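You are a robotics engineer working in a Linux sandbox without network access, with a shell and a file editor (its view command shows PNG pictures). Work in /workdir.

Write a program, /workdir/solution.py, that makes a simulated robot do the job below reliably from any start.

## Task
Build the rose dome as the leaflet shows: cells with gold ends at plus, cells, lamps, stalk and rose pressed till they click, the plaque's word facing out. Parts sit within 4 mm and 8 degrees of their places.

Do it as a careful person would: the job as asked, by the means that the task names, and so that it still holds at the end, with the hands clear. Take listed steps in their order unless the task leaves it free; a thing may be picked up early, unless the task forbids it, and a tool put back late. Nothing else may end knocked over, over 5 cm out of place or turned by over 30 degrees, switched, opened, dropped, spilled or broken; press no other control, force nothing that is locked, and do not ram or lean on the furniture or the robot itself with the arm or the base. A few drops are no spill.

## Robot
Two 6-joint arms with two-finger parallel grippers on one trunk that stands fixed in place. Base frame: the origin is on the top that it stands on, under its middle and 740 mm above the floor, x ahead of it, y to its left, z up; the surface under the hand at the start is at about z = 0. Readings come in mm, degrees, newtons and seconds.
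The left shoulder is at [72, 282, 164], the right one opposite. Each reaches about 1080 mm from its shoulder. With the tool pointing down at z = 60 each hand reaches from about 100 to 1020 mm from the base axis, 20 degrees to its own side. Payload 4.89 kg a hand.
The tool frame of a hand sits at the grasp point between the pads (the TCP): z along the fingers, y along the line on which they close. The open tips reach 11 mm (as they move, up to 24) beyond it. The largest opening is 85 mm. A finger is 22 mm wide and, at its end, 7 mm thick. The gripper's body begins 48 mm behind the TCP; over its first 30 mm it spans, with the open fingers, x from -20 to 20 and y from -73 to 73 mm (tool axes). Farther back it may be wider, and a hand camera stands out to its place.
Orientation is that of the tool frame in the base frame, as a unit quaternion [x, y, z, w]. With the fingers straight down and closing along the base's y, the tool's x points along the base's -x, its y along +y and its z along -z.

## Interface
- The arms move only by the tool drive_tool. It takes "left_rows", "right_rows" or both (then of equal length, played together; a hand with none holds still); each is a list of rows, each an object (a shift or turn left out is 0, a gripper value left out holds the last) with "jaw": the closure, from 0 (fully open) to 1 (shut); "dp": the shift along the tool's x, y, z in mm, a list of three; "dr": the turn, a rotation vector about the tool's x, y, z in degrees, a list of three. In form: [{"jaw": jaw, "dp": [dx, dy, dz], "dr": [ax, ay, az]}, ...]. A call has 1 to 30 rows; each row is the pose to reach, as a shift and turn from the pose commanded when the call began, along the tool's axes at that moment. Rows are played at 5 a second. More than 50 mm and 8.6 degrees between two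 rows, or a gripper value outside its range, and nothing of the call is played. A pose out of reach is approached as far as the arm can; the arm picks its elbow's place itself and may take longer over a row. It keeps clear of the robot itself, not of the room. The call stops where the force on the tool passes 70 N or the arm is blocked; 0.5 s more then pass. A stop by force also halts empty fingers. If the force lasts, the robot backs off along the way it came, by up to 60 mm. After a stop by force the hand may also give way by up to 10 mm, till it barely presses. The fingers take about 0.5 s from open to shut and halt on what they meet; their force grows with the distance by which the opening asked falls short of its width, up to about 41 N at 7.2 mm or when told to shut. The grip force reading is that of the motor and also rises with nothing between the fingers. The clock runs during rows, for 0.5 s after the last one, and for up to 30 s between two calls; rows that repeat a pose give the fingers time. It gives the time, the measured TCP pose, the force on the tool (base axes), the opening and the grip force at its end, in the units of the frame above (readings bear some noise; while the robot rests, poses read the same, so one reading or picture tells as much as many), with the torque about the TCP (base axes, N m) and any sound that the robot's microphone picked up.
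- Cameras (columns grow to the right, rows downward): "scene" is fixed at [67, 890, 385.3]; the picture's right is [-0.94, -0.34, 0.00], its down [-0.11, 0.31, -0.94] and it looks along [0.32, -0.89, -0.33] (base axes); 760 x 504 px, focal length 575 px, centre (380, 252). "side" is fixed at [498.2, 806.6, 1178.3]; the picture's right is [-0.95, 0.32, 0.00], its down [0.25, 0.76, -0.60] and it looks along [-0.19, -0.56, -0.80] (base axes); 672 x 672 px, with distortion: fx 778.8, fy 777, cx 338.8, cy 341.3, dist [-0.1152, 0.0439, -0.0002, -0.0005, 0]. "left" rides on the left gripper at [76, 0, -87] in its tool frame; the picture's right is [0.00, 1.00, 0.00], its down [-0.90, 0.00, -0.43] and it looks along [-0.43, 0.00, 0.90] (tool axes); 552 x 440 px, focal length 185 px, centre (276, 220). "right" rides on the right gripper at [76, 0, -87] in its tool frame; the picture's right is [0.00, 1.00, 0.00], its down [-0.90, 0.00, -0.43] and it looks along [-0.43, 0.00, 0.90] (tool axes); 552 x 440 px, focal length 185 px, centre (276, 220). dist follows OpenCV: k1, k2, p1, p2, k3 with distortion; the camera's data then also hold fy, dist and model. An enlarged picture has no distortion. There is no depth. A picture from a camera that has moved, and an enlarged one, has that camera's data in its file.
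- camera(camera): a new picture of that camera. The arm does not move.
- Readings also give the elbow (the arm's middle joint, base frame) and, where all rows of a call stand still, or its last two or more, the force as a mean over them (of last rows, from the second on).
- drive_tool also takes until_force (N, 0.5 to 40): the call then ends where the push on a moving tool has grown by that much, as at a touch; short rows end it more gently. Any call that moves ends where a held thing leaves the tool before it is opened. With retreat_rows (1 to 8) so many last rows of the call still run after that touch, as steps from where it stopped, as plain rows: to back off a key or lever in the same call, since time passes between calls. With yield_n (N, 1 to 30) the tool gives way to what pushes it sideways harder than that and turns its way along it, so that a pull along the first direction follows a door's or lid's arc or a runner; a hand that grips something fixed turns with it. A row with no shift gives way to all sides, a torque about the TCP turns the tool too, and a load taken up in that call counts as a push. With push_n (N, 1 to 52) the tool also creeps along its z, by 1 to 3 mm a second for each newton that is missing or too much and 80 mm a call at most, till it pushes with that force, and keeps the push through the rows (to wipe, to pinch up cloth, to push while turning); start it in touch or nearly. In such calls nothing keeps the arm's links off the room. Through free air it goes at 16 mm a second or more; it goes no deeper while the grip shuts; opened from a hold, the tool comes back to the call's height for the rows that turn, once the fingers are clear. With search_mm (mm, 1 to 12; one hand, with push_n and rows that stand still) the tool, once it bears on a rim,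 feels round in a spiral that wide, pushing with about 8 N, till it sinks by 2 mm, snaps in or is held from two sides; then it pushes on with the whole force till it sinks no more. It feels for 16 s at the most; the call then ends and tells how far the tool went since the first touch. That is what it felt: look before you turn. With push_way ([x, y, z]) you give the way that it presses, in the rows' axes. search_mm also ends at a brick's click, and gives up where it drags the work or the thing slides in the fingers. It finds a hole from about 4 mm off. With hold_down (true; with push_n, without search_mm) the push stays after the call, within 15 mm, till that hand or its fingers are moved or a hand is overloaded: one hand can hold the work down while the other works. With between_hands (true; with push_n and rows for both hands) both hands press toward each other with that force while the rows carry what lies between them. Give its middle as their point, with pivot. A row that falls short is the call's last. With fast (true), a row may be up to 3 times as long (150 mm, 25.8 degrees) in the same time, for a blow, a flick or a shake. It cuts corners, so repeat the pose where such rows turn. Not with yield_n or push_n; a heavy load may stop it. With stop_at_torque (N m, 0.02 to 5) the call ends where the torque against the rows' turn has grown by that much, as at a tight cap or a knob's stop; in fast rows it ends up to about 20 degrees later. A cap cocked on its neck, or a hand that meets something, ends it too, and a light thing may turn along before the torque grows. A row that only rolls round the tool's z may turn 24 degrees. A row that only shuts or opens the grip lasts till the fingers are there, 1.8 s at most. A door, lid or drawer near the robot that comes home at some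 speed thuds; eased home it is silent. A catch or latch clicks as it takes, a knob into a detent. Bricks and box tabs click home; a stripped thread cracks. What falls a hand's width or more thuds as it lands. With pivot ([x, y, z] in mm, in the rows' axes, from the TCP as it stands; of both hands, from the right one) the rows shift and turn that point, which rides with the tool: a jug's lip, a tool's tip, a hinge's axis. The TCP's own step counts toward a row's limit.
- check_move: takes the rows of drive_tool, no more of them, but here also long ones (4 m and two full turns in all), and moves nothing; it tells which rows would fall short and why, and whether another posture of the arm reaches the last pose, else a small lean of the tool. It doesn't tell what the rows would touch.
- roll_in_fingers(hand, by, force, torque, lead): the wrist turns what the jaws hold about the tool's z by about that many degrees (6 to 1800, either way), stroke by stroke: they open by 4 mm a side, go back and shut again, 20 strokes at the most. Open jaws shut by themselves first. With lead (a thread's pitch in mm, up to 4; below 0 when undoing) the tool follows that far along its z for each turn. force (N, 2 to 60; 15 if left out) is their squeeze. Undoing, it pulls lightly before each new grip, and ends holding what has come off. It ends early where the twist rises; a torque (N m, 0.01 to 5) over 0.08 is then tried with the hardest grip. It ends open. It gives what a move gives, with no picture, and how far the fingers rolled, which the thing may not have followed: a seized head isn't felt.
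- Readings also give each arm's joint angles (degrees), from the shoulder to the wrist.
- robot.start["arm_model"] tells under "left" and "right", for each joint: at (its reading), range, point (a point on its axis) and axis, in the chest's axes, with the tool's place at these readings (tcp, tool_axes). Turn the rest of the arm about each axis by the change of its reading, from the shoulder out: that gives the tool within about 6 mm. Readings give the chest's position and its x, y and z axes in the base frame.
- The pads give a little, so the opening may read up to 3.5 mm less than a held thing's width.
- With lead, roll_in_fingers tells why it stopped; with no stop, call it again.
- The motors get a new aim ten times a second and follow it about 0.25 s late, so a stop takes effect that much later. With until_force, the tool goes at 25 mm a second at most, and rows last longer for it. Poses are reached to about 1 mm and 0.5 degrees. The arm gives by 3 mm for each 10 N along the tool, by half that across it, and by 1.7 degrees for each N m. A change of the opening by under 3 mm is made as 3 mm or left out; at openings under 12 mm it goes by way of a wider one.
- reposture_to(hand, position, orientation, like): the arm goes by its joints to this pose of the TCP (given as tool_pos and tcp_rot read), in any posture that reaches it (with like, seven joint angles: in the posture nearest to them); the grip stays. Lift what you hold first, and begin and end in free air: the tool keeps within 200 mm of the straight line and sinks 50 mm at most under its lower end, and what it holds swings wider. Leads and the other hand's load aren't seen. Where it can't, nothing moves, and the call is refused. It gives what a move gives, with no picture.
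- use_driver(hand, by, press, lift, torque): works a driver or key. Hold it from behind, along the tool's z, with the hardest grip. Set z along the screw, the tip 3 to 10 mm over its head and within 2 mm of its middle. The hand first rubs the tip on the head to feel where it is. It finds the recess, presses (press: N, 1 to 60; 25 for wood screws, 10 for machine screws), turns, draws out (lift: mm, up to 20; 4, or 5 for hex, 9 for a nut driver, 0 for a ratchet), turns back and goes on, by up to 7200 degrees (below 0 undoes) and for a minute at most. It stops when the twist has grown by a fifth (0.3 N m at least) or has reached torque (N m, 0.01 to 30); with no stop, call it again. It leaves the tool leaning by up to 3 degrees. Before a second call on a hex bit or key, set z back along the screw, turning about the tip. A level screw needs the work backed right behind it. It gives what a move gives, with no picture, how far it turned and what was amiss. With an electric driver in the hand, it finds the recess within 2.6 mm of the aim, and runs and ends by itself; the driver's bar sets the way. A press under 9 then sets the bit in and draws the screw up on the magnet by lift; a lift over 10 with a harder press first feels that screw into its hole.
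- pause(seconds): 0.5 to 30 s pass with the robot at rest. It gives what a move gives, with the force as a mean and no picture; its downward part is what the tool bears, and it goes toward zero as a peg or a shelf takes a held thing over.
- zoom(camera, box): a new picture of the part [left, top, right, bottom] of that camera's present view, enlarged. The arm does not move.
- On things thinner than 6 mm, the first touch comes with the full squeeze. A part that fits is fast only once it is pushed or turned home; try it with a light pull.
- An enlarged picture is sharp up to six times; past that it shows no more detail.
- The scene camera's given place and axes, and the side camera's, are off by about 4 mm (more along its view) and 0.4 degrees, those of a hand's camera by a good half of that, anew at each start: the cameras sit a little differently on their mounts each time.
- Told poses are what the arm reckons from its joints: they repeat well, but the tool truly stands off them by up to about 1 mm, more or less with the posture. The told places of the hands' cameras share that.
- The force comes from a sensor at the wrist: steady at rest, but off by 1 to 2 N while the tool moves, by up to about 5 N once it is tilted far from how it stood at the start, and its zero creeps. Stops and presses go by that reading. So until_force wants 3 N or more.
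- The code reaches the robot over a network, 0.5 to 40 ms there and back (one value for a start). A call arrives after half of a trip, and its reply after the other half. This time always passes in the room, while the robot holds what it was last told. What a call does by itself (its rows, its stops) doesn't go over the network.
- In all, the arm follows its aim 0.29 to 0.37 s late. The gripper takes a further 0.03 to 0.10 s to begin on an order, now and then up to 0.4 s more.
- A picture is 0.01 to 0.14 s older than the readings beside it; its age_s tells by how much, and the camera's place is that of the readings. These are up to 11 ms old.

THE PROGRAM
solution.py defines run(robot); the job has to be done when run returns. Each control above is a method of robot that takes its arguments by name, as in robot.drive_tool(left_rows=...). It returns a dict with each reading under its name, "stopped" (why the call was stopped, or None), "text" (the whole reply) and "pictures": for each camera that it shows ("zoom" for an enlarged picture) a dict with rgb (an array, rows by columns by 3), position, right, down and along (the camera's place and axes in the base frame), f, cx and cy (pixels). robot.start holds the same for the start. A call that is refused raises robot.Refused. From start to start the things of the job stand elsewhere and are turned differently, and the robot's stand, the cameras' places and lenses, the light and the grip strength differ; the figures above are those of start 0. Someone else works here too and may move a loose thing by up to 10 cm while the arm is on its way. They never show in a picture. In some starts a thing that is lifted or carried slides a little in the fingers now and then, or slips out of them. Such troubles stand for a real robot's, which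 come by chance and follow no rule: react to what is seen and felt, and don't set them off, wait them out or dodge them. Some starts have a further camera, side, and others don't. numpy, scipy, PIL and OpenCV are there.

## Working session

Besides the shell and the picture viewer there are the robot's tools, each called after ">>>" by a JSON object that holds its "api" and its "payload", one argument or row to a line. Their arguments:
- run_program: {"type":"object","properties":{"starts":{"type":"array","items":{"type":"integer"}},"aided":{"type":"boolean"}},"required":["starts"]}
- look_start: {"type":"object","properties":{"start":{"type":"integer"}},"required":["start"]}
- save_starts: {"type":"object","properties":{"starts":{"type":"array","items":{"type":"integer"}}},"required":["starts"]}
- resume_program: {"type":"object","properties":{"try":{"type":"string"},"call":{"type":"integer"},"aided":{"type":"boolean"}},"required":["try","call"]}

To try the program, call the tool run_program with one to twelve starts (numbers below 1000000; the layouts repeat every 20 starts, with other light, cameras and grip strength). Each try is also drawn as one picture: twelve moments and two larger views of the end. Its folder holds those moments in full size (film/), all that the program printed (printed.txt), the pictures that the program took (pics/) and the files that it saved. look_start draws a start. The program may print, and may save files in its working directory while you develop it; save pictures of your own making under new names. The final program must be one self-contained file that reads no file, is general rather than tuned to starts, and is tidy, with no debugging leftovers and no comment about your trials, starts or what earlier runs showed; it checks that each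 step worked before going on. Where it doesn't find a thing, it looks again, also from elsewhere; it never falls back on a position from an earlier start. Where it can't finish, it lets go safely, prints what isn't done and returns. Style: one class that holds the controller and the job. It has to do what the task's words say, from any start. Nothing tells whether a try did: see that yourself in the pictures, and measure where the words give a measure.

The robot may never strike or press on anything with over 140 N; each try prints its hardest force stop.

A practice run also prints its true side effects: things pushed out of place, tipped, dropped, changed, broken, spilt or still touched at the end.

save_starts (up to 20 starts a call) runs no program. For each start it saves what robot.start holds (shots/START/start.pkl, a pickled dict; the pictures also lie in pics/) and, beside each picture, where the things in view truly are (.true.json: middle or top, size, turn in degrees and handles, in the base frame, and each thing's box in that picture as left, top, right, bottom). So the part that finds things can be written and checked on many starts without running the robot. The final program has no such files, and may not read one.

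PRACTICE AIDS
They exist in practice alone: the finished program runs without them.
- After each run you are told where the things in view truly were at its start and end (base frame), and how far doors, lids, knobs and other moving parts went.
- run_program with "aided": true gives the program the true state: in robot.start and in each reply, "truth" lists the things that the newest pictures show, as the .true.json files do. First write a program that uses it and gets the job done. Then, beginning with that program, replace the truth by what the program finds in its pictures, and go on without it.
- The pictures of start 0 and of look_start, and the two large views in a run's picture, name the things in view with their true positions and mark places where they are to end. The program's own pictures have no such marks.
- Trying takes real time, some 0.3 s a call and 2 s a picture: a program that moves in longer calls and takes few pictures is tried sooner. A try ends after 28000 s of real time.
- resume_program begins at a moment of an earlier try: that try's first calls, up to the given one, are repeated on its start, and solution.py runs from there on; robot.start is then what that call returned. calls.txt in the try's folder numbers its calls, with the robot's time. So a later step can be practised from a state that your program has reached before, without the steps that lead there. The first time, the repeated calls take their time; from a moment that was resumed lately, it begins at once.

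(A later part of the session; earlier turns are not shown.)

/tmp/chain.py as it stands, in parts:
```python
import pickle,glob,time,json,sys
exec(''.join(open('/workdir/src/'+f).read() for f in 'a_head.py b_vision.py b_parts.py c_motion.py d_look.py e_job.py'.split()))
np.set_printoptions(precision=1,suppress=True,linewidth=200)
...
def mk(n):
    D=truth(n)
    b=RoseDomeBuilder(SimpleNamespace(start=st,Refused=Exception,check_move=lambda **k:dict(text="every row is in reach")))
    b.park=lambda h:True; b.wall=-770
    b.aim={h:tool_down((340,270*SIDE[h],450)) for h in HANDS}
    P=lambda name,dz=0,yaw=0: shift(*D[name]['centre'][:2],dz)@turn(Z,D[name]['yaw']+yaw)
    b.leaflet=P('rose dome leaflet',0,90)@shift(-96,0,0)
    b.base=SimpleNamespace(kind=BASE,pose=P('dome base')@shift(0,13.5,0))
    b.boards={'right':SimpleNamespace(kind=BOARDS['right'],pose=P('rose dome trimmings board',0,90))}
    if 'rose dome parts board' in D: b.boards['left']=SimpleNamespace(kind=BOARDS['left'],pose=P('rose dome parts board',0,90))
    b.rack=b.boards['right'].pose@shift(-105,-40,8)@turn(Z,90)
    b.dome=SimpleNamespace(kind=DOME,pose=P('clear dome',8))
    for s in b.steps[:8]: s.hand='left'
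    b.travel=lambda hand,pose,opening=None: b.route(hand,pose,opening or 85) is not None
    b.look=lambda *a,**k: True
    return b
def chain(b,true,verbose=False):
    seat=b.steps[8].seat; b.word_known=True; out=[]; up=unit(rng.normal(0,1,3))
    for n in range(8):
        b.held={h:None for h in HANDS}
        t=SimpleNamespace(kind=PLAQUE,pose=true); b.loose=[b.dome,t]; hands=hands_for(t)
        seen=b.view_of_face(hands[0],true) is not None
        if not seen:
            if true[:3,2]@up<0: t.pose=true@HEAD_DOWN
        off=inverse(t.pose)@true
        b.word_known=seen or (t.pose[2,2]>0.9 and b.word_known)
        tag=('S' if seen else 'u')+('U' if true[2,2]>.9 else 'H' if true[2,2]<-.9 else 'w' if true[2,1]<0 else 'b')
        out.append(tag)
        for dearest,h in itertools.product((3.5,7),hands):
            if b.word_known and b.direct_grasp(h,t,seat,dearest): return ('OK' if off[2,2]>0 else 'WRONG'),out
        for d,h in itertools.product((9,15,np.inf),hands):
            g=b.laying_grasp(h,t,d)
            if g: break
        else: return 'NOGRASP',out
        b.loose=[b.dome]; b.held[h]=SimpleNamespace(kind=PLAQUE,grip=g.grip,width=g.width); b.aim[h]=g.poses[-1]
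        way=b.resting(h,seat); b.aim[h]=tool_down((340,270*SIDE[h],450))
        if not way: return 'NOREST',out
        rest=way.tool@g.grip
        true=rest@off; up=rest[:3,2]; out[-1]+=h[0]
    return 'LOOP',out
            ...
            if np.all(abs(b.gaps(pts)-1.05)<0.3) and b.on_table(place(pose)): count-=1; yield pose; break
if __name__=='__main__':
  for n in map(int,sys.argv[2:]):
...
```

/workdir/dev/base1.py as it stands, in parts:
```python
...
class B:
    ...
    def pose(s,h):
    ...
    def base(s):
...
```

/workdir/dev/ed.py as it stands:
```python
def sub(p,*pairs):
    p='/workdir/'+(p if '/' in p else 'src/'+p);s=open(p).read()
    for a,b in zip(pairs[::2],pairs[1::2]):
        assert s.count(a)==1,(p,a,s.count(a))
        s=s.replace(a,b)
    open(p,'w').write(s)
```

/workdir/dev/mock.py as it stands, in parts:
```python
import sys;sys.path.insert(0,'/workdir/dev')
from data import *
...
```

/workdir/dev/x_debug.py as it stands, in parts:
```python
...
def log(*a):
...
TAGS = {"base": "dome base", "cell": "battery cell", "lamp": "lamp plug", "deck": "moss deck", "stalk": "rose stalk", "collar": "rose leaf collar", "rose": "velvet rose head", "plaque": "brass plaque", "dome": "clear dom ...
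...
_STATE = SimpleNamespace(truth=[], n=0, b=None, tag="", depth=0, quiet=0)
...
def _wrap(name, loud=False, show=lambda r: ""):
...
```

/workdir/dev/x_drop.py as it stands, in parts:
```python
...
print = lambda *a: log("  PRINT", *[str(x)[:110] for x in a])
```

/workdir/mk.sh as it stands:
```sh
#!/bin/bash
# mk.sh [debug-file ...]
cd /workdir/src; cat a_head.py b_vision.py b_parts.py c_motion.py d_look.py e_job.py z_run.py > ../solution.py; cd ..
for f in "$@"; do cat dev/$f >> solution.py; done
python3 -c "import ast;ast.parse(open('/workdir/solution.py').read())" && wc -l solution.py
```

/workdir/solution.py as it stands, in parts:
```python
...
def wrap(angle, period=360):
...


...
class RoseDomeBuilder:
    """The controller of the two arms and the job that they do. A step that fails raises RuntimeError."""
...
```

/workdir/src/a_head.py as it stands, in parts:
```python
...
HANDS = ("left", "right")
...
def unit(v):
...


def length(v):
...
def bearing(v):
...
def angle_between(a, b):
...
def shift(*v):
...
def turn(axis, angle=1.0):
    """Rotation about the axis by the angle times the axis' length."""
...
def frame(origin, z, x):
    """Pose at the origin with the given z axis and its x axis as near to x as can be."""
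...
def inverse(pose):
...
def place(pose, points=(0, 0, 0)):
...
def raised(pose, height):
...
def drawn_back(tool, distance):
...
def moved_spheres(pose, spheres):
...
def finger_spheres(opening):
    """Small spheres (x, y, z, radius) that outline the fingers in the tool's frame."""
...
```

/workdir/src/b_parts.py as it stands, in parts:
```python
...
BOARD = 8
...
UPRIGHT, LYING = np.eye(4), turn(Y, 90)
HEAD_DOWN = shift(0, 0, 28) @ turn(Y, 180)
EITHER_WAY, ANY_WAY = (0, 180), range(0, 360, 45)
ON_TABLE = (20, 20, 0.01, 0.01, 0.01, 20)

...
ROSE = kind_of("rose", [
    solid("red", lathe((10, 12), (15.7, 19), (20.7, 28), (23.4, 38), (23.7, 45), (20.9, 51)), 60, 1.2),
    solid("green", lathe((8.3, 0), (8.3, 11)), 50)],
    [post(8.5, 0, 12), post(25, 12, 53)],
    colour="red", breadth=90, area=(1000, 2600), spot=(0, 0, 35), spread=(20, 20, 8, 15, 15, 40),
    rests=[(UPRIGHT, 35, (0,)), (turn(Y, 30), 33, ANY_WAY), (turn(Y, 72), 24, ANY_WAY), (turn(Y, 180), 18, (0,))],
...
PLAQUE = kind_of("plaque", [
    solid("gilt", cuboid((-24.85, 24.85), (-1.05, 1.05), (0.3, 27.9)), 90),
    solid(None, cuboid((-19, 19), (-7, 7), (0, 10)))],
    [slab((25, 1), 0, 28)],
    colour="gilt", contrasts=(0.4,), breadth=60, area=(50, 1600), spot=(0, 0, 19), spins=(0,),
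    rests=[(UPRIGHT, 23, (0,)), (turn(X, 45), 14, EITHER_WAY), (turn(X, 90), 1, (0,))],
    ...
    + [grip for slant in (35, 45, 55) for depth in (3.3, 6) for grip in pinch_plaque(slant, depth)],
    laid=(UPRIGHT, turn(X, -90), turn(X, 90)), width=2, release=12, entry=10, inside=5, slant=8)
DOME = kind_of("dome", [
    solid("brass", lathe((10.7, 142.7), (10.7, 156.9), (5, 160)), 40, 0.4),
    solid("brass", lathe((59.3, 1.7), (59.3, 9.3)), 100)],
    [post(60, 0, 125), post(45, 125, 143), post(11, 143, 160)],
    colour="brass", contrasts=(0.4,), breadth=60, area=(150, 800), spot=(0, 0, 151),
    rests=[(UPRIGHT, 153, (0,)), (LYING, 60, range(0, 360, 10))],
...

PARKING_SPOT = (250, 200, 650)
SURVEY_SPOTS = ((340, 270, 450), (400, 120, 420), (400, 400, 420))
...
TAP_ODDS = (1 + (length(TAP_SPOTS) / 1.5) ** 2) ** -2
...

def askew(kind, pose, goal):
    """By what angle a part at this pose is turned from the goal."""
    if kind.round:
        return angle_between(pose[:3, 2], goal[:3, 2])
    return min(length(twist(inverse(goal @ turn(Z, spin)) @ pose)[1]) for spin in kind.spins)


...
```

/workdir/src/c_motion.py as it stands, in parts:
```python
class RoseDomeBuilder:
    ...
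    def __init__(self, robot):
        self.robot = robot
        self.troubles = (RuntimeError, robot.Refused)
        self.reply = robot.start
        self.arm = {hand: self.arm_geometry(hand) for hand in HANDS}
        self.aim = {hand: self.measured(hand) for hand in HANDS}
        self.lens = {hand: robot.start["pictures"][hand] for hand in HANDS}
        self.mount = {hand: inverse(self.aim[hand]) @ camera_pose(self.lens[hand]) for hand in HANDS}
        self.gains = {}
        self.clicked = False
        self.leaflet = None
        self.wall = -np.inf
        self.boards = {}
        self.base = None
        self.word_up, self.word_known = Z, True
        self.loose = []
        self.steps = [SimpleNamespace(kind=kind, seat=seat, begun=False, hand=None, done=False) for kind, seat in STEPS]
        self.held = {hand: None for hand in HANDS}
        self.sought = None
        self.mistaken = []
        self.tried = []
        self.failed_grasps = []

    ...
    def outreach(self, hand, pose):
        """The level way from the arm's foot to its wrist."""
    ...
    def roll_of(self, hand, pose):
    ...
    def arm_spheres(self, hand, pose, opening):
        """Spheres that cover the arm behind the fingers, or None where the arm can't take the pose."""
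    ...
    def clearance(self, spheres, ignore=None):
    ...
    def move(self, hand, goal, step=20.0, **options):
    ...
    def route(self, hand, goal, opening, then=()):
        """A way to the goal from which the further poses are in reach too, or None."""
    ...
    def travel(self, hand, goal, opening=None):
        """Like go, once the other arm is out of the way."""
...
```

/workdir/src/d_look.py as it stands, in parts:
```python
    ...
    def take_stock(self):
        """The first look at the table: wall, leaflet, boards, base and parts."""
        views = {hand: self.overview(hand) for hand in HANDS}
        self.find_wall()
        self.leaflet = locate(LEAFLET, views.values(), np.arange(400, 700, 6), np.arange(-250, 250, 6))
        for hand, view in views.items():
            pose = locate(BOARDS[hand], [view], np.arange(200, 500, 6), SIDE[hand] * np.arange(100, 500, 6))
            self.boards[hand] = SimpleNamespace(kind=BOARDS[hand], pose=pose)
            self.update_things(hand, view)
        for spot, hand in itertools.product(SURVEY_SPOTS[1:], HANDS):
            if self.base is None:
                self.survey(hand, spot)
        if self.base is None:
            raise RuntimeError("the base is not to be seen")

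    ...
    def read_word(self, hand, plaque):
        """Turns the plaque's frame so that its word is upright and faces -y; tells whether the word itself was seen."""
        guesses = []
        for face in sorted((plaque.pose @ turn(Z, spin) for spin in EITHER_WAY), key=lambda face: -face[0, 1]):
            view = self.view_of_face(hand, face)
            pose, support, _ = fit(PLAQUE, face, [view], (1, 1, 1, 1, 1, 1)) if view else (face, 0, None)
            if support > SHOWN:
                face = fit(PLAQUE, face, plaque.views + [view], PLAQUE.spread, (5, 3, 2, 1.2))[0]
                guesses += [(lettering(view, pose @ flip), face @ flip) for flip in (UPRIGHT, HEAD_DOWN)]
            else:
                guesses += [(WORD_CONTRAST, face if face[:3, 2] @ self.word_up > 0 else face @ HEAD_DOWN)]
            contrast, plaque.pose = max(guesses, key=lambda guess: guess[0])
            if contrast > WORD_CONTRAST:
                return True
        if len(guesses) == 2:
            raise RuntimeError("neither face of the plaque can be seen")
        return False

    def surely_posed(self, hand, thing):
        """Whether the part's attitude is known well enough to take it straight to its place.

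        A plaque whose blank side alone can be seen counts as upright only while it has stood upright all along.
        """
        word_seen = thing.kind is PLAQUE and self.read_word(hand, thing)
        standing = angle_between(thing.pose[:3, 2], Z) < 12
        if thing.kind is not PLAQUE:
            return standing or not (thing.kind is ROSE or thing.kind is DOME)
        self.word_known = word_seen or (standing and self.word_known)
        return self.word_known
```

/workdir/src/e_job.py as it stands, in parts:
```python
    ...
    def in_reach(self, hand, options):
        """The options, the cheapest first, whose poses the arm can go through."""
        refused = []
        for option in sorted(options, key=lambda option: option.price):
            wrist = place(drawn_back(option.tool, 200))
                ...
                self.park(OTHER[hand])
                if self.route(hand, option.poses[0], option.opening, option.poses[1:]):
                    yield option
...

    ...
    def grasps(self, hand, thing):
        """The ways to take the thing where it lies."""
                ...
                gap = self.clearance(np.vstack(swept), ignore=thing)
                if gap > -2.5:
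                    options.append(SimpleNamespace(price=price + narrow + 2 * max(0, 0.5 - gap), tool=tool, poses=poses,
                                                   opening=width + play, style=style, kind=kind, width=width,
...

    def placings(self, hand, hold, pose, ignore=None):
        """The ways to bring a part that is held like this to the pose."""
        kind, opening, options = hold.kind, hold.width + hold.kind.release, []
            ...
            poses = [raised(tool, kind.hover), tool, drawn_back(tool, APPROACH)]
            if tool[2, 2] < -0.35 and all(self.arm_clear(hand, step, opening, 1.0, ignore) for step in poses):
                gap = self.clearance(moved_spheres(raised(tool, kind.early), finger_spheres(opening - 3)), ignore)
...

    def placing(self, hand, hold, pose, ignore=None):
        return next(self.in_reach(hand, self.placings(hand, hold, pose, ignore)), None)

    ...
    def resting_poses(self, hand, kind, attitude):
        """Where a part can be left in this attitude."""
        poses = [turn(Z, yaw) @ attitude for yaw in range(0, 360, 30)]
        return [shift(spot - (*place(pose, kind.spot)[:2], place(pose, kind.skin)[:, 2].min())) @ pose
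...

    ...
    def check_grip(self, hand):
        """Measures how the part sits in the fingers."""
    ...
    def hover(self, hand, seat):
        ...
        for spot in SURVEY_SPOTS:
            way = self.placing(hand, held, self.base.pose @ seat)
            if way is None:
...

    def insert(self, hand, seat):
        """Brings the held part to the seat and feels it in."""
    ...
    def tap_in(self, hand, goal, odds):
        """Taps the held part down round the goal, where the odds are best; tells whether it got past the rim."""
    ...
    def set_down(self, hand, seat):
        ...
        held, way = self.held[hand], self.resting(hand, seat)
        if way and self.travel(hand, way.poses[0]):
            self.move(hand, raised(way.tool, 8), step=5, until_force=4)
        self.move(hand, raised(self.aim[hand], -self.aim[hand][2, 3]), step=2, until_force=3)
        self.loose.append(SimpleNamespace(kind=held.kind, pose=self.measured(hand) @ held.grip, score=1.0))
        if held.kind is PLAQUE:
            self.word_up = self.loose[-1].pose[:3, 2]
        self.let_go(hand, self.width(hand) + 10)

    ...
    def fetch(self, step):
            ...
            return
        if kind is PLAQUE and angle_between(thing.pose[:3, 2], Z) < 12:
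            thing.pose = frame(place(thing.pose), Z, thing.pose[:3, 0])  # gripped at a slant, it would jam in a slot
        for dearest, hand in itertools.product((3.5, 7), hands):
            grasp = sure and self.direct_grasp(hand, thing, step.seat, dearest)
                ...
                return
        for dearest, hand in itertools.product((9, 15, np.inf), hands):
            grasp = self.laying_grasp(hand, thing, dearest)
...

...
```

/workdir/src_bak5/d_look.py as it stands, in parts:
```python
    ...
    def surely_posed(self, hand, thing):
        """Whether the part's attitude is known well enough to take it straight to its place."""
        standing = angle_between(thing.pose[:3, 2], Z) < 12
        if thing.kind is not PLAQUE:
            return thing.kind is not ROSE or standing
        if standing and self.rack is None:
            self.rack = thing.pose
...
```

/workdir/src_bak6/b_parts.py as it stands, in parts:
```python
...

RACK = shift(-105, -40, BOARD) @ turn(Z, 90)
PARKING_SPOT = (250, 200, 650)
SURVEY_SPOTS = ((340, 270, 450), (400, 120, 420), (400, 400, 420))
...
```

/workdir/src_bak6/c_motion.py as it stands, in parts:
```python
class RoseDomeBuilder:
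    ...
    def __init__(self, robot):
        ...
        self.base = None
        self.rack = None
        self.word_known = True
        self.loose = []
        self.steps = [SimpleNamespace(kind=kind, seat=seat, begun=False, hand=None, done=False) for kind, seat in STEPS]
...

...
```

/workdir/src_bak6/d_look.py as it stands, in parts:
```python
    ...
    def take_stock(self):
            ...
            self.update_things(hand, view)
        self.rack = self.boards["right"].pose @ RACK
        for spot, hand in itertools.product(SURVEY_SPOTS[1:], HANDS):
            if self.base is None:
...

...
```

```bash
cd /workdir; cp src/e_job.py /tmp/e_job_stand.py; cat > /tmp/e.py <<'E'
import sys; sys.path.insert(0,'/workdir/dev')
from ed import sub
sub('e_job.py', '''        """Where a part can be left in this attitude."""
''','''        """Where a part can be left in this attitude. The plaque stands only in its rack, and only with its word known to be upright."""
        if kind is PLAQUE and attitude is UPRIGHT:
            return [self.rack @ turn(Z, face) for face in EITHER_WAY if self.word_known]
''',
'''        if way and self.travel(hand, way.poses[0]):
            self.move(hand, raised(way.tool, 8), step=5, until_force=4)
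''','''        self.clicked = False
        if way and self.travel(hand, way.poses[0]):
            rest = way.tool @ held.grip
            if held.kind is PLAQUE and rest[2, 2] > 0.99:
                self.check_grip(hand)
                self.tap_in(hand, rest @ inverse(held.grip), TAP_ODDS.copy())
                self.move(hand, raised(self.aim[hand], 2))
            else:
                self.move(hand, raised(way.tool, 8), step=5, until_force=4)
''',
'''        if held.kind is PLAQUE:
            self.word_up = self.loose[-1].pose[:3, 2]
''','',
'''        if kind is PLAQUE and angle_between(thing.pose[:3, 2], Z) < 12:
            thing.pose = frame(place(thing.pose), Z, thing.pose[:3, 0])  # gripped at a slant, it would jam in a slot
''','''        if kind is PLAQUE and standing(thing):
            thing.pose = frame(place(thing.pose), Z, thing.pose[:3, 0])  # gripped at a slant, it would jam in its slot
            self.rack = thing.pose if length(place(thing.pose) - place(self.rack)) < 8 else self.rack
''','itertools.product((9, 15, np.inf), hands)','itertools.product((9, 15, 27, np.inf), hands)')
sub('d_look.py','''face if face[:3, 2] @ self.word_up > 0 else face @ HEAD_DOWN)]''','''face)]''',
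'''        """Whether the part's attitude is known well enough to take it straight to its place.

        A plaque whose blank side alone can be seen counts as upright only while it has stood upright all along.
        """
        word_seen = thing.kind is PLAQUE and self.read_word(hand, thing)
        standing = angle_between(thing.pose[:3, 2], Z) < 12
        if thing.kind is not PLAQUE:
            return standing or not (thing.kind is ROSE or thing.kind is DOME)
        self.word_known = word_seen or (standing and self.word_known)
        return self.word_known''','''        """Whether the part's attitude is known well enough to take it straight to its place."""
        if thing.kind is PLAQUE:
            self.word_known = self.read_word(hand, thing) or standing(thing)
            return self.word_known
        return standing(thing) or not (thing.kind is ROSE or thing.kind is DOME)''',
'''        for spot, hand in itertools.product(SURVEY_SPOTS[1:], HANDS):''','''        self.rack = self.boards["right"].pose @ RACK
        for spot, hand in itertools.product(SURVEY_SPOTS[1:], HANDS):''')
sub('c_motion.py','''        self.word_up, self.word_known = Z, True
''','''        self.rack = None
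        self.word_known = False
''')
sub('b_parts.py','''PARKING_SPOT =''','''RACK = shift(-105, -40, BOARD) @ turn(Z, 90)
PARKING_SPOT =''', 'laid=(UPRIGHT, turn(X, -90), turn(X, 90)), width','laid=(UPRIGHT, turn(X, -90), *TOPPLING, turn(X, 90)), width',
'''HEAD_DOWN = shift(0, 0, 28) @ turn(Y, 180)
''','''HEAD_DOWN = shift(0, 0, 28) @ turn(Y, 180)
TOPPLING = (turn(X, -15), turn(X, -165))  # let go like this, the plaque falls on its back
''','''def askew(''','''def standing(thing):
    return angle_between(thing.pose[:3, 2], Z) < 12


def askew(''')
E
python3 /tmp/e.py
python3 - <<'E'
s=open('/tmp/chain.py').read()
s=s.replace("(9,15,np.inf)","(9,15,27,np.inf)").replace("b.word_known=seen or (t.pose[2,2]>0.9 and b.word_known)","b.word_known=seen or t.pose[2,2]>0.9")
s=s.replace("true=rest@off; up=rest[:3,2];","""true=rest@off; up=unit(rng.normal(0,1,3))
        if 0.9<abs(true[2,2])<0.99:
            low=place(true,(0,0,0 if true[2,2]>0 else 28)); true=shift(low+1.05*Z)@turn(true[:3,0],-75*np.sign(true[2,2]))@shift(-low)@true
        """).replace("        \n out[-1]","        out[-1]").replace("\n         out[-1]","\n        out[-1]").replace("range(8)","range(5)")
s=s.replace("    b.boards={'right'","    if n==19: D['rose dome trimmings board']=dict(centre=(314,-321),yaw=-87)\n    b.boards={'right'")
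open('/tmp/chain.py','w').write(s)
E
export OMP_NUM_THREADS=1 OPENBLAS_NUM_THREADS=1; (timeout 570 python3 /tmp/chain.py 6 5 14 19 0 8 9 2 3 7 > /tmp/c1.txt 2>&1 & timeout 570 python3 /tmp/chain.py 6 6 4 10 18 12 17 11 13 15 16 > /tmp/c2.txt 2>&1; wait); cat /tmp/c1.txt /tmp/c2.txt | grep -v " OK "; cat /tmp/c1.txt /tmp/c2.txt | grep " OK " | sed 's/.* OK //; s/ [0-9]*s$//' | sort | uniq -c | sort -rn; cat /tmp/c?.txt | awk '{print $NF}' | sort -n | tail -3
```

```text
6 rack213 [ 275. -295.    9.] yaw-23 NOGRASP ub 6s
12 rack252 [361. -90.   1.] yaw126 NOGRASP ub 9s
12 rack252 [ 363. -114.    1.] yaw119 NOGRASP Sw 9s
12 rack252 [304. -97.   1.] yaw-175 LOOP ubr Swr Swr Swr Swr 114s
     19 Sw
     11 ubr Sw
     11 ubl Sw
      8 ubr Swr Sw
      4 Swl SU
      3 ubl Swl SU
      3 Swr Sw
      1 ubr ubl Sw
      1 ubr Swl SU
      1 Swl Swl SU
      1 Swl Sw
60s
61s
114s
```

```bash
cd /workdir; cat > /tmp/t10.py <<'E'
exec(open('/tmp/chain.py').read().split("if __name__")[0])
for n in (19,6,5,14):
    b=mk(n);seat=b.steps[8].seat
    for s in b.steps[:8]: s.hand=None
    t=SimpleNamespace(kind=PLAQUE,pose=b.rack);b.loose=[b.dome,t]
    for h in ('right','left'):
      out=[]
      for g in sorted(b.grasps(h,t),key=lambda g:g.price):
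        if g.width>2: continue
        b.held[h]=SimpleNamespace(kind=PLAQUE,grip=g.grip,width=2);b.loose=[b.dome]
        P=b.placings(h,b.held[h],b.base.pose@seat); home=b.aim[h]; b.aim[h]=g.poses[-1]
        r=[b.route(h,p.poses[0],2) is not None for p in P]; b.aim[h]=home; b.held[h]=None
        out.append('%.1f t%.0f o%.0f %s'%(g.price,angle_between(g.tool[:3,2],-Z)*np.sign(g.tool[1,2]),length(b.outreach(h,g.tool)),[(round(p.price,1),x) for p,x in zip(P,r)]))
      b.loose=[b.dome,t]
      print(n,h,' | '.join(out[:10]).replace('np.float64',''))
E
OMP_NUM_THREADS=1 timeout 500 python3 /tmp/t10.py
```

```text
19 right 1.4 t-44 o277 [((4.6), True)] | 1.6 t-36 o254 [((3.9), True)] | 1.7 t-44 o277 [((3.8), True)] | 1.9 t-36 o254 [((3.1), True)] | 2.7 t44 o208 [((3.7), True)]
19 left 0.6 t-20 o711 [((2.5), True)] | 0.8 t-28 o677 [((3.0), True)] | 1.0 t-36 o646 [((3.7), True)] | 1.2 t-44 o618 [((4.4), True)] | 1.3 t-20 o711 [((2.1), True)] | 1.5 t-28 o677 [((2.6), True)] | 1.7 t-36 o646 [((3.2), True)] | 1.9 t-44 o618 [((3.9), True)]
6 right 1.4 t-44 o284 [((3.8), True)] | 1.5 t-36 o260 [((3.1), True)] | 1.7 t-36 o260 [((3.8), True)] | 1.7 t-44 o284 [((4.6), True)] | 1.9 t-28 o236 [((2.5), True)] | 2.1 t-28 o236 [((3.2), True)] | 2.9 t44 o201 [((4.4), False)]
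6 left 0.6 t-20 o714 [((2.5), True)] | 0.8 t-28 o681 [((3.1), True)] | 1.0 t-36 o651 [((3.7), True)] | 1.2 t-44 o623 [((4.5), True)] | 1.3 t-20 o714 [((2.1), True)] | 1.5 t-28 o681 [((2.6), True)] | 1.7 t-36 o651 [((3.2), True)] | 1.9 t-44 o623 [((3.9), True)]
5 right 1.4 t-44 o276 [((4.0), True)] | 1.7 t-36 o252 [((3.3), True)] | 1.7 t-44 o276 [((4.4), True)] | 1.9 t-36 o252 [((3.6), True)] | 2.9 t44 o198 [((4.1), True)]
5 left 0.6 t-20 o714 [((2.0), True)] | 0.8 t-28 o681 [((2.5), True)] | 1.0 t-36 o650 [((3.2), True)] | 1.2 t-44 o622 [((3.9), True)] | 1.3 t-20 o714 [((2.6), True)] | 1.5 t-28 o681 [((3.1), True)] | 1.7 t-36 o650 [((3.8), True)] | 1.9 t-44 o622 [((4.5), True)]
14 right 1.0 t-28 o268 [((3.1), True)] | 1.1 t-36 o296 [((3.7), True)] | 1.3 t-44 o323 [((4.4), True)] | 1.4 t-28 o268 [((2.6), True)] | 1.6 t-36 o296 [((3.2), True)] | 1.6 t-20 o237 [((2.6), True)] | 1.8 t-44 o323 [((3.9), True)] | 1.9 t-20 o237 [((2.1), True)]
14 left 0.6 t20 o830 [((2.1), True)] | 0.6 t-20 o654 [((2.1), True)] | 0.8 t28 o864 [((2.6), True)] | 0.8 t-28 o621 [((2.7), True)] | 1.0 t-36 o591 [((3.3), True)] | 1.2 t-44 o564 [((4.1), True)] | 1.3 t-20 o654 [((2.5), True)] | 1.3 t20 o830 [((2.5), True)] | 1.5 t-28 o621 [((3.0), True)] | 1.5 t28 o864 [((3.1), True)]
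```

```bash
cd /workdir; cat > /tmp/t11.py <<'E'
exec(open('/tmp/chain.py').read().split("if __name__")[0])
b=mk(19);seat=b.steps[8].seat
for s in b.steps[:8]: s.hand=None
t=SimpleNamespace(kind=PLAQUE,pose=b.rack);b.loose=[b.dome,t];h='right'
for g in sorted(b.grasps(h,t),key=lambda g:g.price):
    if g.width>2: continue
    tool=b.base.pose@seat@inverse(g.grip)
    P=[raised(tool,30),tool,drawn_back(tool,45)]
    print('%.1f'%g.price,round(angle_between(g.tool[:3,2],-Z)),round(bearing(-g.tool[:3,0])),'roll %.0f -> %.0f'%(b.roll_of(h,g.tool),b.roll_of(h,tool)),b.arm[h].roll_limit,[None if b.arm_spheres(h,p,14) is None else round(b.clearance(b.arm_spheres(h,p,14),t),1) for p in P],b.clearance(moved_spheres(tool,finger_spheres(11)),t))
E
OMP_NUM_THREADS=1 timeout 500 python3 /tmp/t11.py; awk '/^#86 .*direct_grasp/{f=1} f' runs/054_start219/log.txt | head -5 | cut -c1-200; sed -n '86,97p' runs/054_start219/calls.txt; grep -A3 "^#96" runs/054_start219/log.txt | head; grep -B3 -A12 "_h$" runs/054_start219/log.txt | tail -12
```

```text
1.4 44 93 roll 54 -> 169 171.0 [np.float64(71.8), np.float64(41.8), np.float64(78.5)] -2.130628229433402
1.6 36 93 roll 65 -> 169 171.0 [np.float64(78.4), np.float64(48.4), np.float64(86.0)] -1.6087557543361477
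1.7 44 -87 roll -126 -> -11 171.0 [np.float64(69.3), np.float64(39.3), np.float64(71.6)] -2.130628229433409
1.9 36 -87 roll -115 -> -11 171.0 [np.float64(78.4), np.float64(48.4), np.float64(86.0)] -1.6087557543361477
2.7 44 -87 roll -6 -> -2 171.0 [np.float64(71.8), np.float64(41.8), np.float64(78.5)] -2.130628229433402
#86 t127 r94 direct_grasp right plaque  
  -> price 5.1 open 14 tilt 44 az 92
#88 t127 r94 pick right plaque plaque
    #90 r [ 216.  -329.4   93.7] F [ 2.8  0.  -0.6] w 13.5 0.0  
    #91 r [ 208.9 -316.7   86.3] F [ 3.6  0.1 -1.6] w 13.5 0.1  
86 126.9 s zoom
87 127.1 s check_move
88 127.2 s check_move
89 127.3 s check_move
90 133.0 s drive_tool
91 136.4 s drive_tool
92 136.4 s zoom
93 138.5 s drive_tool
94 141.3 s drive_tool
95 143.0 s drive_tool
96 145.2 s drive_tool
#96 t145 r106 insert right 
Traceback (most recent call last):
  File "solution.py", line 1680, in run
    try: b.build()
  File "solution.py", line 1723, in _h
    route = self.route(hand, raised(way.poses[0], OVERHEAD), self.width(hand))
                                    ^^^^^^^^^
AttributeError: 'NoneType' object has no attribute 'poses'

  PRINT lf.hover(hand, seat)
                                 ~~~~~~~~~~^^^^^^^^^^^^
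  File "solution.py", line 1723, 
  FINAL ['cell', 'cell', 'deck', 'lamp', 'lamp', 'stalk', 'collar', 'rose', 'plaque', 'dome']
END #96 t145 r106 cpu11
```

```bash
cd /workdir; cat > /tmp/e.py <<'E'
import sys; sys.path.insert(0,'/workdir/dev')
from ed import sub
sub('e_job.py','''option.opening, option.poses[1:]):''','''option.opening, [drawn_back(option.tool, -5), *option.poses[1:]]):''',
'''    def placings(self, hand, hold, pose, ignore=None):
        """The ways to bring a part that is held like this to the pose."""''','''    def placings(self, hand, hold, pose, ignore=None, leeway=0):
        """The ways to bring a part that is held like this to the pose. leeway allows for a grip that is a little off its plan."""''',
'''opening, 1.0, ignore) for step in poses):''','''opening, 1 - leeway, ignore) for step in poses):''',
'''                if gap > -2.5:
                    options.append(SimpleNamespace(price=self.effort''','''                if gap > -2.5 - leeway:
                    options.append(SimpleNamespace(price=self.effort''',
'''    def placing(self, hand, hold, pose, ignore=None):
        return next(self.in_reach(hand, self.placings(hand, hold, pose, ignore)), None)''','''    def placing(self, hand, hold, pose, ignore=None, leeway=0):
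        return next(self.in_reach(hand, self.placings(hand, hold, pose, ignore, leeway)), None)''',
'''way = self.placing(hand, held, self.base.pose @ seat)''','''way = self.placing(hand, held, self.base.pose @ seat, leeway=2)''')
sub('dev/x_drop.py','''way = self.placing(hand, held, self.base.pose @ seat)''','''way = self.placing(hand, held, self.base.pose @ seat, leeway=2)''')
E
python3 /tmp/e.py
cat > dev/x_plaque2.py <<'E'
# ======== development only: whole builds in which the plaque is let fall ========
_c2 = RoseDomeBuilder.carry_out
def _only(self, step):
    _c2(self, step)
    if step.kind is PLAQUE:
      for c in ("scene",) + HANDS:
        self.robot.camera(camera=c)
        for t in _STATE.truth:
            if t["name"] == TAGS["plaque"]: log("  @@ END", place(inverse(self.base.pose), t["centre"]), "tilt", t["tilt"], "dyaw", wrap(t["yaw"] - bearing(self.base.pose[:3, 0]))); return
RoseDomeBuilder.carry_out = _only
PLAN = lambda i, name: "carry" if name == "plaque" else None
ATTEMPTS = 12
_wrap("laying_grasp", show=lambda g: g and "price %.1f tilt %.0f" % (g.price, angle_between(g.tool[:3, 2], -Z)))
E
./mk.sh x_debug.py x_drop.py x_plaque2.py; cd /tmp/w_start1 && python3 -c "exec(open('/workdir/solution.py').read())"
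```

```text
1760 solution.py
```

>>> {"api": "run_program", "payload": {
  "starts": [214,219,200,209,205,212],
  "aided": true
}}

```text
start 214: the program ran to its end; ended at 1066 s after 813 calls; force stops 0; side effects: none; picture: runs/055_start214/film.png
truly, at the start (base frame, mm): dome base middle [334.0, -32.0, 15.0], turned -170.0 degrees; moss deck middle [462.0, 362.0, 17.0], turned 54.0 degrees; rose leaf collar middle [388.0, -238.0, 17.0], turned -16.0 degrees; brass plaque middle [182.0, -312.0, 22.0], turned -94.0 degrees; clear dome middle [430.0, -374.0, 86.0], turned 75.0 degrees; battery cell middle [205.0, 367.0, 15.0], turned -91.0 degrees; battery cell middle [203.0, 277.0, 15.0], turned -91.0 degrees; lamp plug middle [234.0, 207.0, 15.0], turned 4.0 degrees; lamp plug middle [242.0, 388.0, 15.0], turned 134.0 degrees; rose stalk middle [270.0, -203.0, 48.0], turned -94.0 degrees; velvet rose head middle [188.0, -154.0, 35.0], turned 142.0 degrees; rose dome leaflet middle [591.0, 8.0, 133.0], turned -90.0 degrees; rose dome trimmings board middle [290.0, -279.0, 11.0], turned -94.0 degrees; rose dome parts board middle [313.0, 319.0, 10.0], turned -91.0 degrees
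truly, at the end (base frame, mm): dome base middle [335.0, -33.0, 15.0], turned -170.0 degrees; moss deck middle [337.0, -46.0, 33.0], turned 10.0 degrees; rose leaf collar middle [338.0, -46.0, 63.0], turned 11.0 degrees; brass plaque middle [322.0, 38.0, 20.0], turned -170.0 degrees; clear dome middle [338.0, -46.0, 104.0], turned 131.0 degrees; battery cell middle [333.0, -18.0, 14.0], turned -170.0 degrees; battery cell middle [342.0, -73.0, 14.0], turned -170.0 degrees; lamp plug middle [373.0, -40.0, 35.0], turned 85.0 degrees; lamp plug middle [302.0, -52.0, 35.0], turned 78.0 degrees; rose stalk middle [338.0, -46.0, 57.0], turned -67.0 degrees; velvet rose head middle [338.0, -45.0, 111.0], turned 152.0 degrees

start 219: the program ran to its end; ended at 1213 s after 904 calls; force stops 0; side effects: none; picture: runs/055_start219/film.png
truly, at the start (base frame, mm): dome base middle [208.0, 3.0, 15.0], turned -126.0 degrees; moss deck middle [413.0, 333.0, 17.0], turned 92.0 degrees; rose leaf collar middle [271.0, -340.0, 17.0], turned 63.0 degrees; brass plaque middle [211.0, -366.0, 22.0], turned -87.0 degrees; clear dome middle [399.0, -399.0, 88.0], turned -88.0 degrees; battery cell middle [187.0, 299.0, 15.0], turned -87.0 degrees; battery cell middle [192.0, 209.0, 15.0], turned -87.0 degrees; lamp plug middle [353.0, 178.0, 15.0], turned -40.0 degrees; lamp plug middle [234.0, 250.0, 15.0], turned -12.0 degrees; rose stalk middle [286.0, -247.0, 48.0], turned -87.0 degrees; velvet rose head middle [176.0, -221.0, 35.0], turned 67.0 degrees; rose dome leaflet middle [585.0, -45.0, 133.0], turned -90.0 degrees; rose dome trimmings board middle [314.0, -321.0, 11.0], turned -87.0 degrees; rose dome parts board middle [298.0, 260.0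, 10.0], turned -87.0 degrees
truly, at the end (base frame, mm): dome base middle [210.0, 2.0, 15.0], turned -125.0 degrees; moss deck middle [221.0, -5.0, 33.0], turned -125.0 degrees; rose leaf collar middle [221.0, -5.0, 63.0], turned 55.0 degrees; brass plaque middle [150.0, 45.0, 20.0], turned -125.0 degrees; clear dome middle [221.0, -5.0, 104.0], turned -18.0 degrees; battery cell middle [198.0, 11.0, 13.0], turned -126.0 degrees; battery cell middle [244.0, -22.0, 14.0], turned -126.0 degrees; lamp plug middle [242.0, 24.0, 35.0], turned 38.0 degrees; lamp plug middle [200.0, -35.0, 35.0], turned 160.0 degrees; rose stalk middle [221.0, -5.0, 57.0], turned -48.0 degrees; velvet rose head middle [221.0, -5.0, 111.0], turned 92.0 degrees

start 200: the program ran to its end; ended at 837 s after 663 calls; force stops 0; side effects: none; picture: runs/055_start200/film.png
truly, at the start (base frame, mm): dome base middle [279.0, 19.0, 15.0], turned -63.0 degrees; moss deck middle [434.0, 261.0, 16.0], turned -2.0 degrees; rose leaf collar middle [355.0, -336.0, 17.0], turned -135.0 degrees; brass plaque middle [255.0, -270.0, 22.0], turned -90.0 degrees; clear dome middle [494.0, -249.0, 88.0], turned -31.0 degrees; battery cell middle [212.0, 399.0, 15.0], turned -81.0 degrees; battery cell middle [226.0, 310.0, 15.0], turned -81.0 degrees; lamp plug middle [342.0, 391.0, 15.0], turned 46.0 degrees; lamp plug middle [354.0, 335.0, 15.0], turned 91.0 degrees; rose stalk middle [335.0, -155.0, 48.0], turned -90.0 degrees; velvet rose head middle [224.0, -167.0, 35.0], turned 142.0 degrees; rose dome trimmings board middle [360.0, -230.0, 11.0], turned -90.0 degrees; rose dome leaflet middle [629.0, 70.0, 133.0], turned -90.0 degrees; rose dome parts board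 middle [327.0, 371.0, 10.0], turned -81.0 degrees
truly, at the end (base frame, mm): dome base middle [279.0, 19.0, 15.0], turned -63.0 degrees; moss deck middle [292.0, 24.0, 33.0], turned -63.0 degrees; rose leaf collar middle [292.0, 25.0, 63.0], turned -64.0 degrees; brass plaque middle [215.0, -14.0, 20.0], turned -63.0 degrees; clear dome middle [291.0, 25.0, 104.0], turned 11.0 degrees; battery cell middle [266.0, 12.0, 13.0], turned -63.0 degrees; battery cell middle [316.0, 37.0, 13.0], turned -63.0 degrees; lamp plug middle [307.0, -7.0, 35.0], turned 29.0 degrees; lamp plug middle [275.0, 57.0, 35.0], turned 45.0 degrees; rose stalk middle [291.0, 25.0, 58.0], turned -81.0 degrees; velvet rose head middle [291.0, 25.0, 112.0], turned 154.0 degrees

start 209: the program ran to its end; ended at 1548 s after 936 calls; force stops 0; side effects: none; picture: runs/055_start209/film.png
truly, at the start (base frame, mm): dome base middle [321.0, 94.0, 15.0], turned 178.0 degrees; moss deck middle [365.0, 374.0, 17.0], turned -173.0 degrees; rose leaf collar middle [437.0, -81.0, 17.0], turned -17.0 degrees; brass plaque middle [259.0, -220.0, 22.0], turned -90.0 degrees; clear dome middle [477.0, -195.0, 88.0], turned -12.0 degrees; battery cell middle [212.0, 407.0, 15.0], turned -81.0 degrees; battery cell middle [226.0, 318.0, 15.0], turned -81.0 degrees; lamp plug middle [483.0, 338.0, 15.0], turned 163.0 degrees; lamp plug middle [352.0, 266.0, 15.0], turned 48.0 degrees; rose stalk middle [339.0, -105.0, 48.0], turned -90.0 degrees; velvet rose head middle [95.0, -63.0, 27.0], turned 130.0 degrees; rose dome leaflet middle [635.0, 105.0, 133.0], turned -90.0 degrees; rose dome parts board middle [327.0, 379.0, 10.0], turned -81.0 degrees; rose dome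 trimmings board middle [364.0, -180.0, 11.0], turned -90.0 degrees
truly, at the end (base frame, mm): dome base middle [321.0, 94.0, 15.0], turned 178.0 degrees; moss deck middle [321.0, 80.0, 33.0], turned 178.0 degrees; rose leaf collar middle [320.0, 81.0, 63.0], turned -2.0 degrees; brass plaque middle [504.0, 196.0, 1.0], turned 11.0 degrees; clear dome middle [321.0, 81.0, 104.0], turned 16.0 degrees; battery cell middle [321.0, 109.0, 14.0], turned 178.0 degrees; battery cell middle [319.0, 53.0, 13.0], turned 178.0 degrees; lamp plug middle [284.0, 82.0, 35.0], turned 93.0 degrees; lamp plug middle [356.0, 79.0, 35.0], turned 74.0 degrees; rose stalk middle [320.0, 81.0, 57.0], turned -78.0 degrees; velvet rose head middle [320.0, 81.0, 111.0], turned 113.0 degrees

start 205: the program ran to its end; ended at 1142 s after 868 calls; force stops 1, the hardest at 70 N; side effects: none; picture: runs/055_start205/film.png
truly, at the start (base frame, mm): dome base middle [326.0, -58.0, 15.0], turned 113.0 degrees; moss deck middle [414.0, 320.0, 17.0], turned -6.0 degrees; rose leaf collar middle [285.0, -365.0, 17.0], turned -90.0 degrees; brass plaque middle [205.0, -370.0, 22.0], turned -90.0 degrees; clear dome middle [450.0, -379.0, 88.0], turned 6.0 degrees; battery cell middle [208.0, 281.0, 15.0], turned -92.0 degrees; battery cell middle [204.0, 191.0, 15.0], turned -92.0 degrees; lamp plug middle [398.0, 151.0, 15.0], turned -47.0 degrees; lamp plug middle [245.0, 333.0, 15.0], turned 66.0 degrees; rose stalk middle [285.0, -255.0, 48.0], turned -90.0 degrees; velvet rose head middle [103.0, -229.0, 27.0], turned 83.0 degrees; rose dome leaflet middle [585.0, -45.0, 133.0], turned -90.0 degrees; rose dome parts board middle [314.0, 232.0, 10.0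], turned -92.0 degrees; rose dome trimmings board middle [310.0, -330.0, 11.0], turned -90.0 degrees
truly, at the end (base frame, mm): dome base middle [326.0, -59.0, 15.0], turned 113.0 degrees; moss deck middle [314.0, -64.0, 33.0], turned -67.0 degrees; rose leaf collar middle [313.0, -64.0, 63.0], turned -67.0 degrees; brass plaque middle [392.0, -32.0, 20.0], turned 113.0 degrees; clear dome middle [313.0, -65.0, 104.0], turned 59.0 degrees; battery cell middle [339.0, -53.0, 14.0], turned 113.0 degrees; battery cell middle [288.0, -75.0, 14.0], turned 113.0 degrees; lamp plug middle [327.0, -97.0, 35.0], turned 21.0 degrees; lamp plug middle [300.0, -31.0, 35.0], turned 47.0 degrees; rose stalk middle [314.0, -64.0, 57.0], turned -68.0 degrees; velvet rose head middle [314.0, -64.0, 110.0], turned 46.0 degrees

start 212: the program ran to its end; ended at 1479 s after 1010 calls; force stops 1, the hardest at 103 N; side effects: none; picture: runs/055_start212/film.png
truly, at the start (base frame, mm): dome base middle [303.0, 7.0, 15.0], turned 72.0 degrees; moss deck middle [382.0, 360.0, 17.0], turned 80.0 degrees; rose leaf collar middle [325.0, -388.0, 17.0], turned 56.0 degrees; brass plaque middle [252.0, -332.0, 22.0], turned -80.0 degrees; clear dome middle [433.0, -228.0, 88.0], turned -4.0 degrees; battery cell middle [204.0, 313.0, 15.0], turned -83.0 degrees; battery cell middle [215.0, 224.0, 15.0], turned -83.0 degrees; lamp plug middle [422.0, 160.0, 7.0], turned 102.0 degrees; lamp plug middle [381.0, 209.0, 15.0], turned 36.0 degrees; rose stalk middle [311.0, -205.0, 48.0], turned -80.0 degrees; velvet rose head middle [237.0, -196.0, 35.0], turned -74.0 degrees; rose dome leaflet middle [636.0, -10.0, 133.0], turned -91.0 degrees; rose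 dome trimmings board middle [348.0, -274.0, 11.0], turned -80.0 degrees; rose dome parts board middle [317.0, 281.0, 10.0], turned -83.0 degrees
truly, at the end (base frame, mm): dome base middle [302.0, 7.0, 15.0], turned 72.0 degrees; moss deck middle [289.0, 11.0, 33.0], turned -108.0 degrees; rose leaf collar middle [289.0, 11.0, 63.0], turned 72.0 degrees; brass plaque middle [380.0, -344.0, 9.0], turned -1.0 degrees; clear dome middle [290.0, 11.0, 104.0], turned 23.0 degrees; battery cell middle [315.0, 2.0, 14.0], turned 72.0 degrees; battery cell middle [262.0, 20.0, 13.0], turned 72.0 degrees; lamp plug middle [300.0, 45.0, 35.0], turned -105.0 degrees; lamp plug middle [278.0, -23.0, 35.0], turned 84.0 degrees; rose stalk middle [289.0, 11.0, 58.0], turned -57.0 degrees; velvet rose head middle [289.0, 11.0, 112.0], turned -62.0 degrees
```

```bash
cd /workdir; ls; ls runs | tail -12; cat mk.sh; wc -l src/*.py
```

```text
dev
mk.sh
pics
runs
shots
solution.py
src
src_bak1
src_bak2
src_bak3
src_bak4
src_bak5
src_bak6
start0
tools_dump.py
054_start209
054_start210
054_start213
054_start214
054_start217
054_start219
055_start200
055_start205
055_start209
055_start212
055_start214
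055_start219
#!/bin/bash
# mk.sh [debug-file ...]
cd /workdir/src; cat a_head.py b_vision.py b_parts.py c_motion.py d_look.py e_job.py z_run.py > ../solution.py; cd ..
for f in "$@"; do cat dev/$f >> solution.py; done
python3 -c "import ast;ast.parse(open('/workdir/solution.py').read())" && wc -l solution.py
  160 src/a_head.py
  274 src/b_parts.py
  270 src/b_vision.py
  224 src/c_motion.py
  210 src/d_look.py
  441 src/e_job.py
    3 src/z_run.py
 1582 total
```

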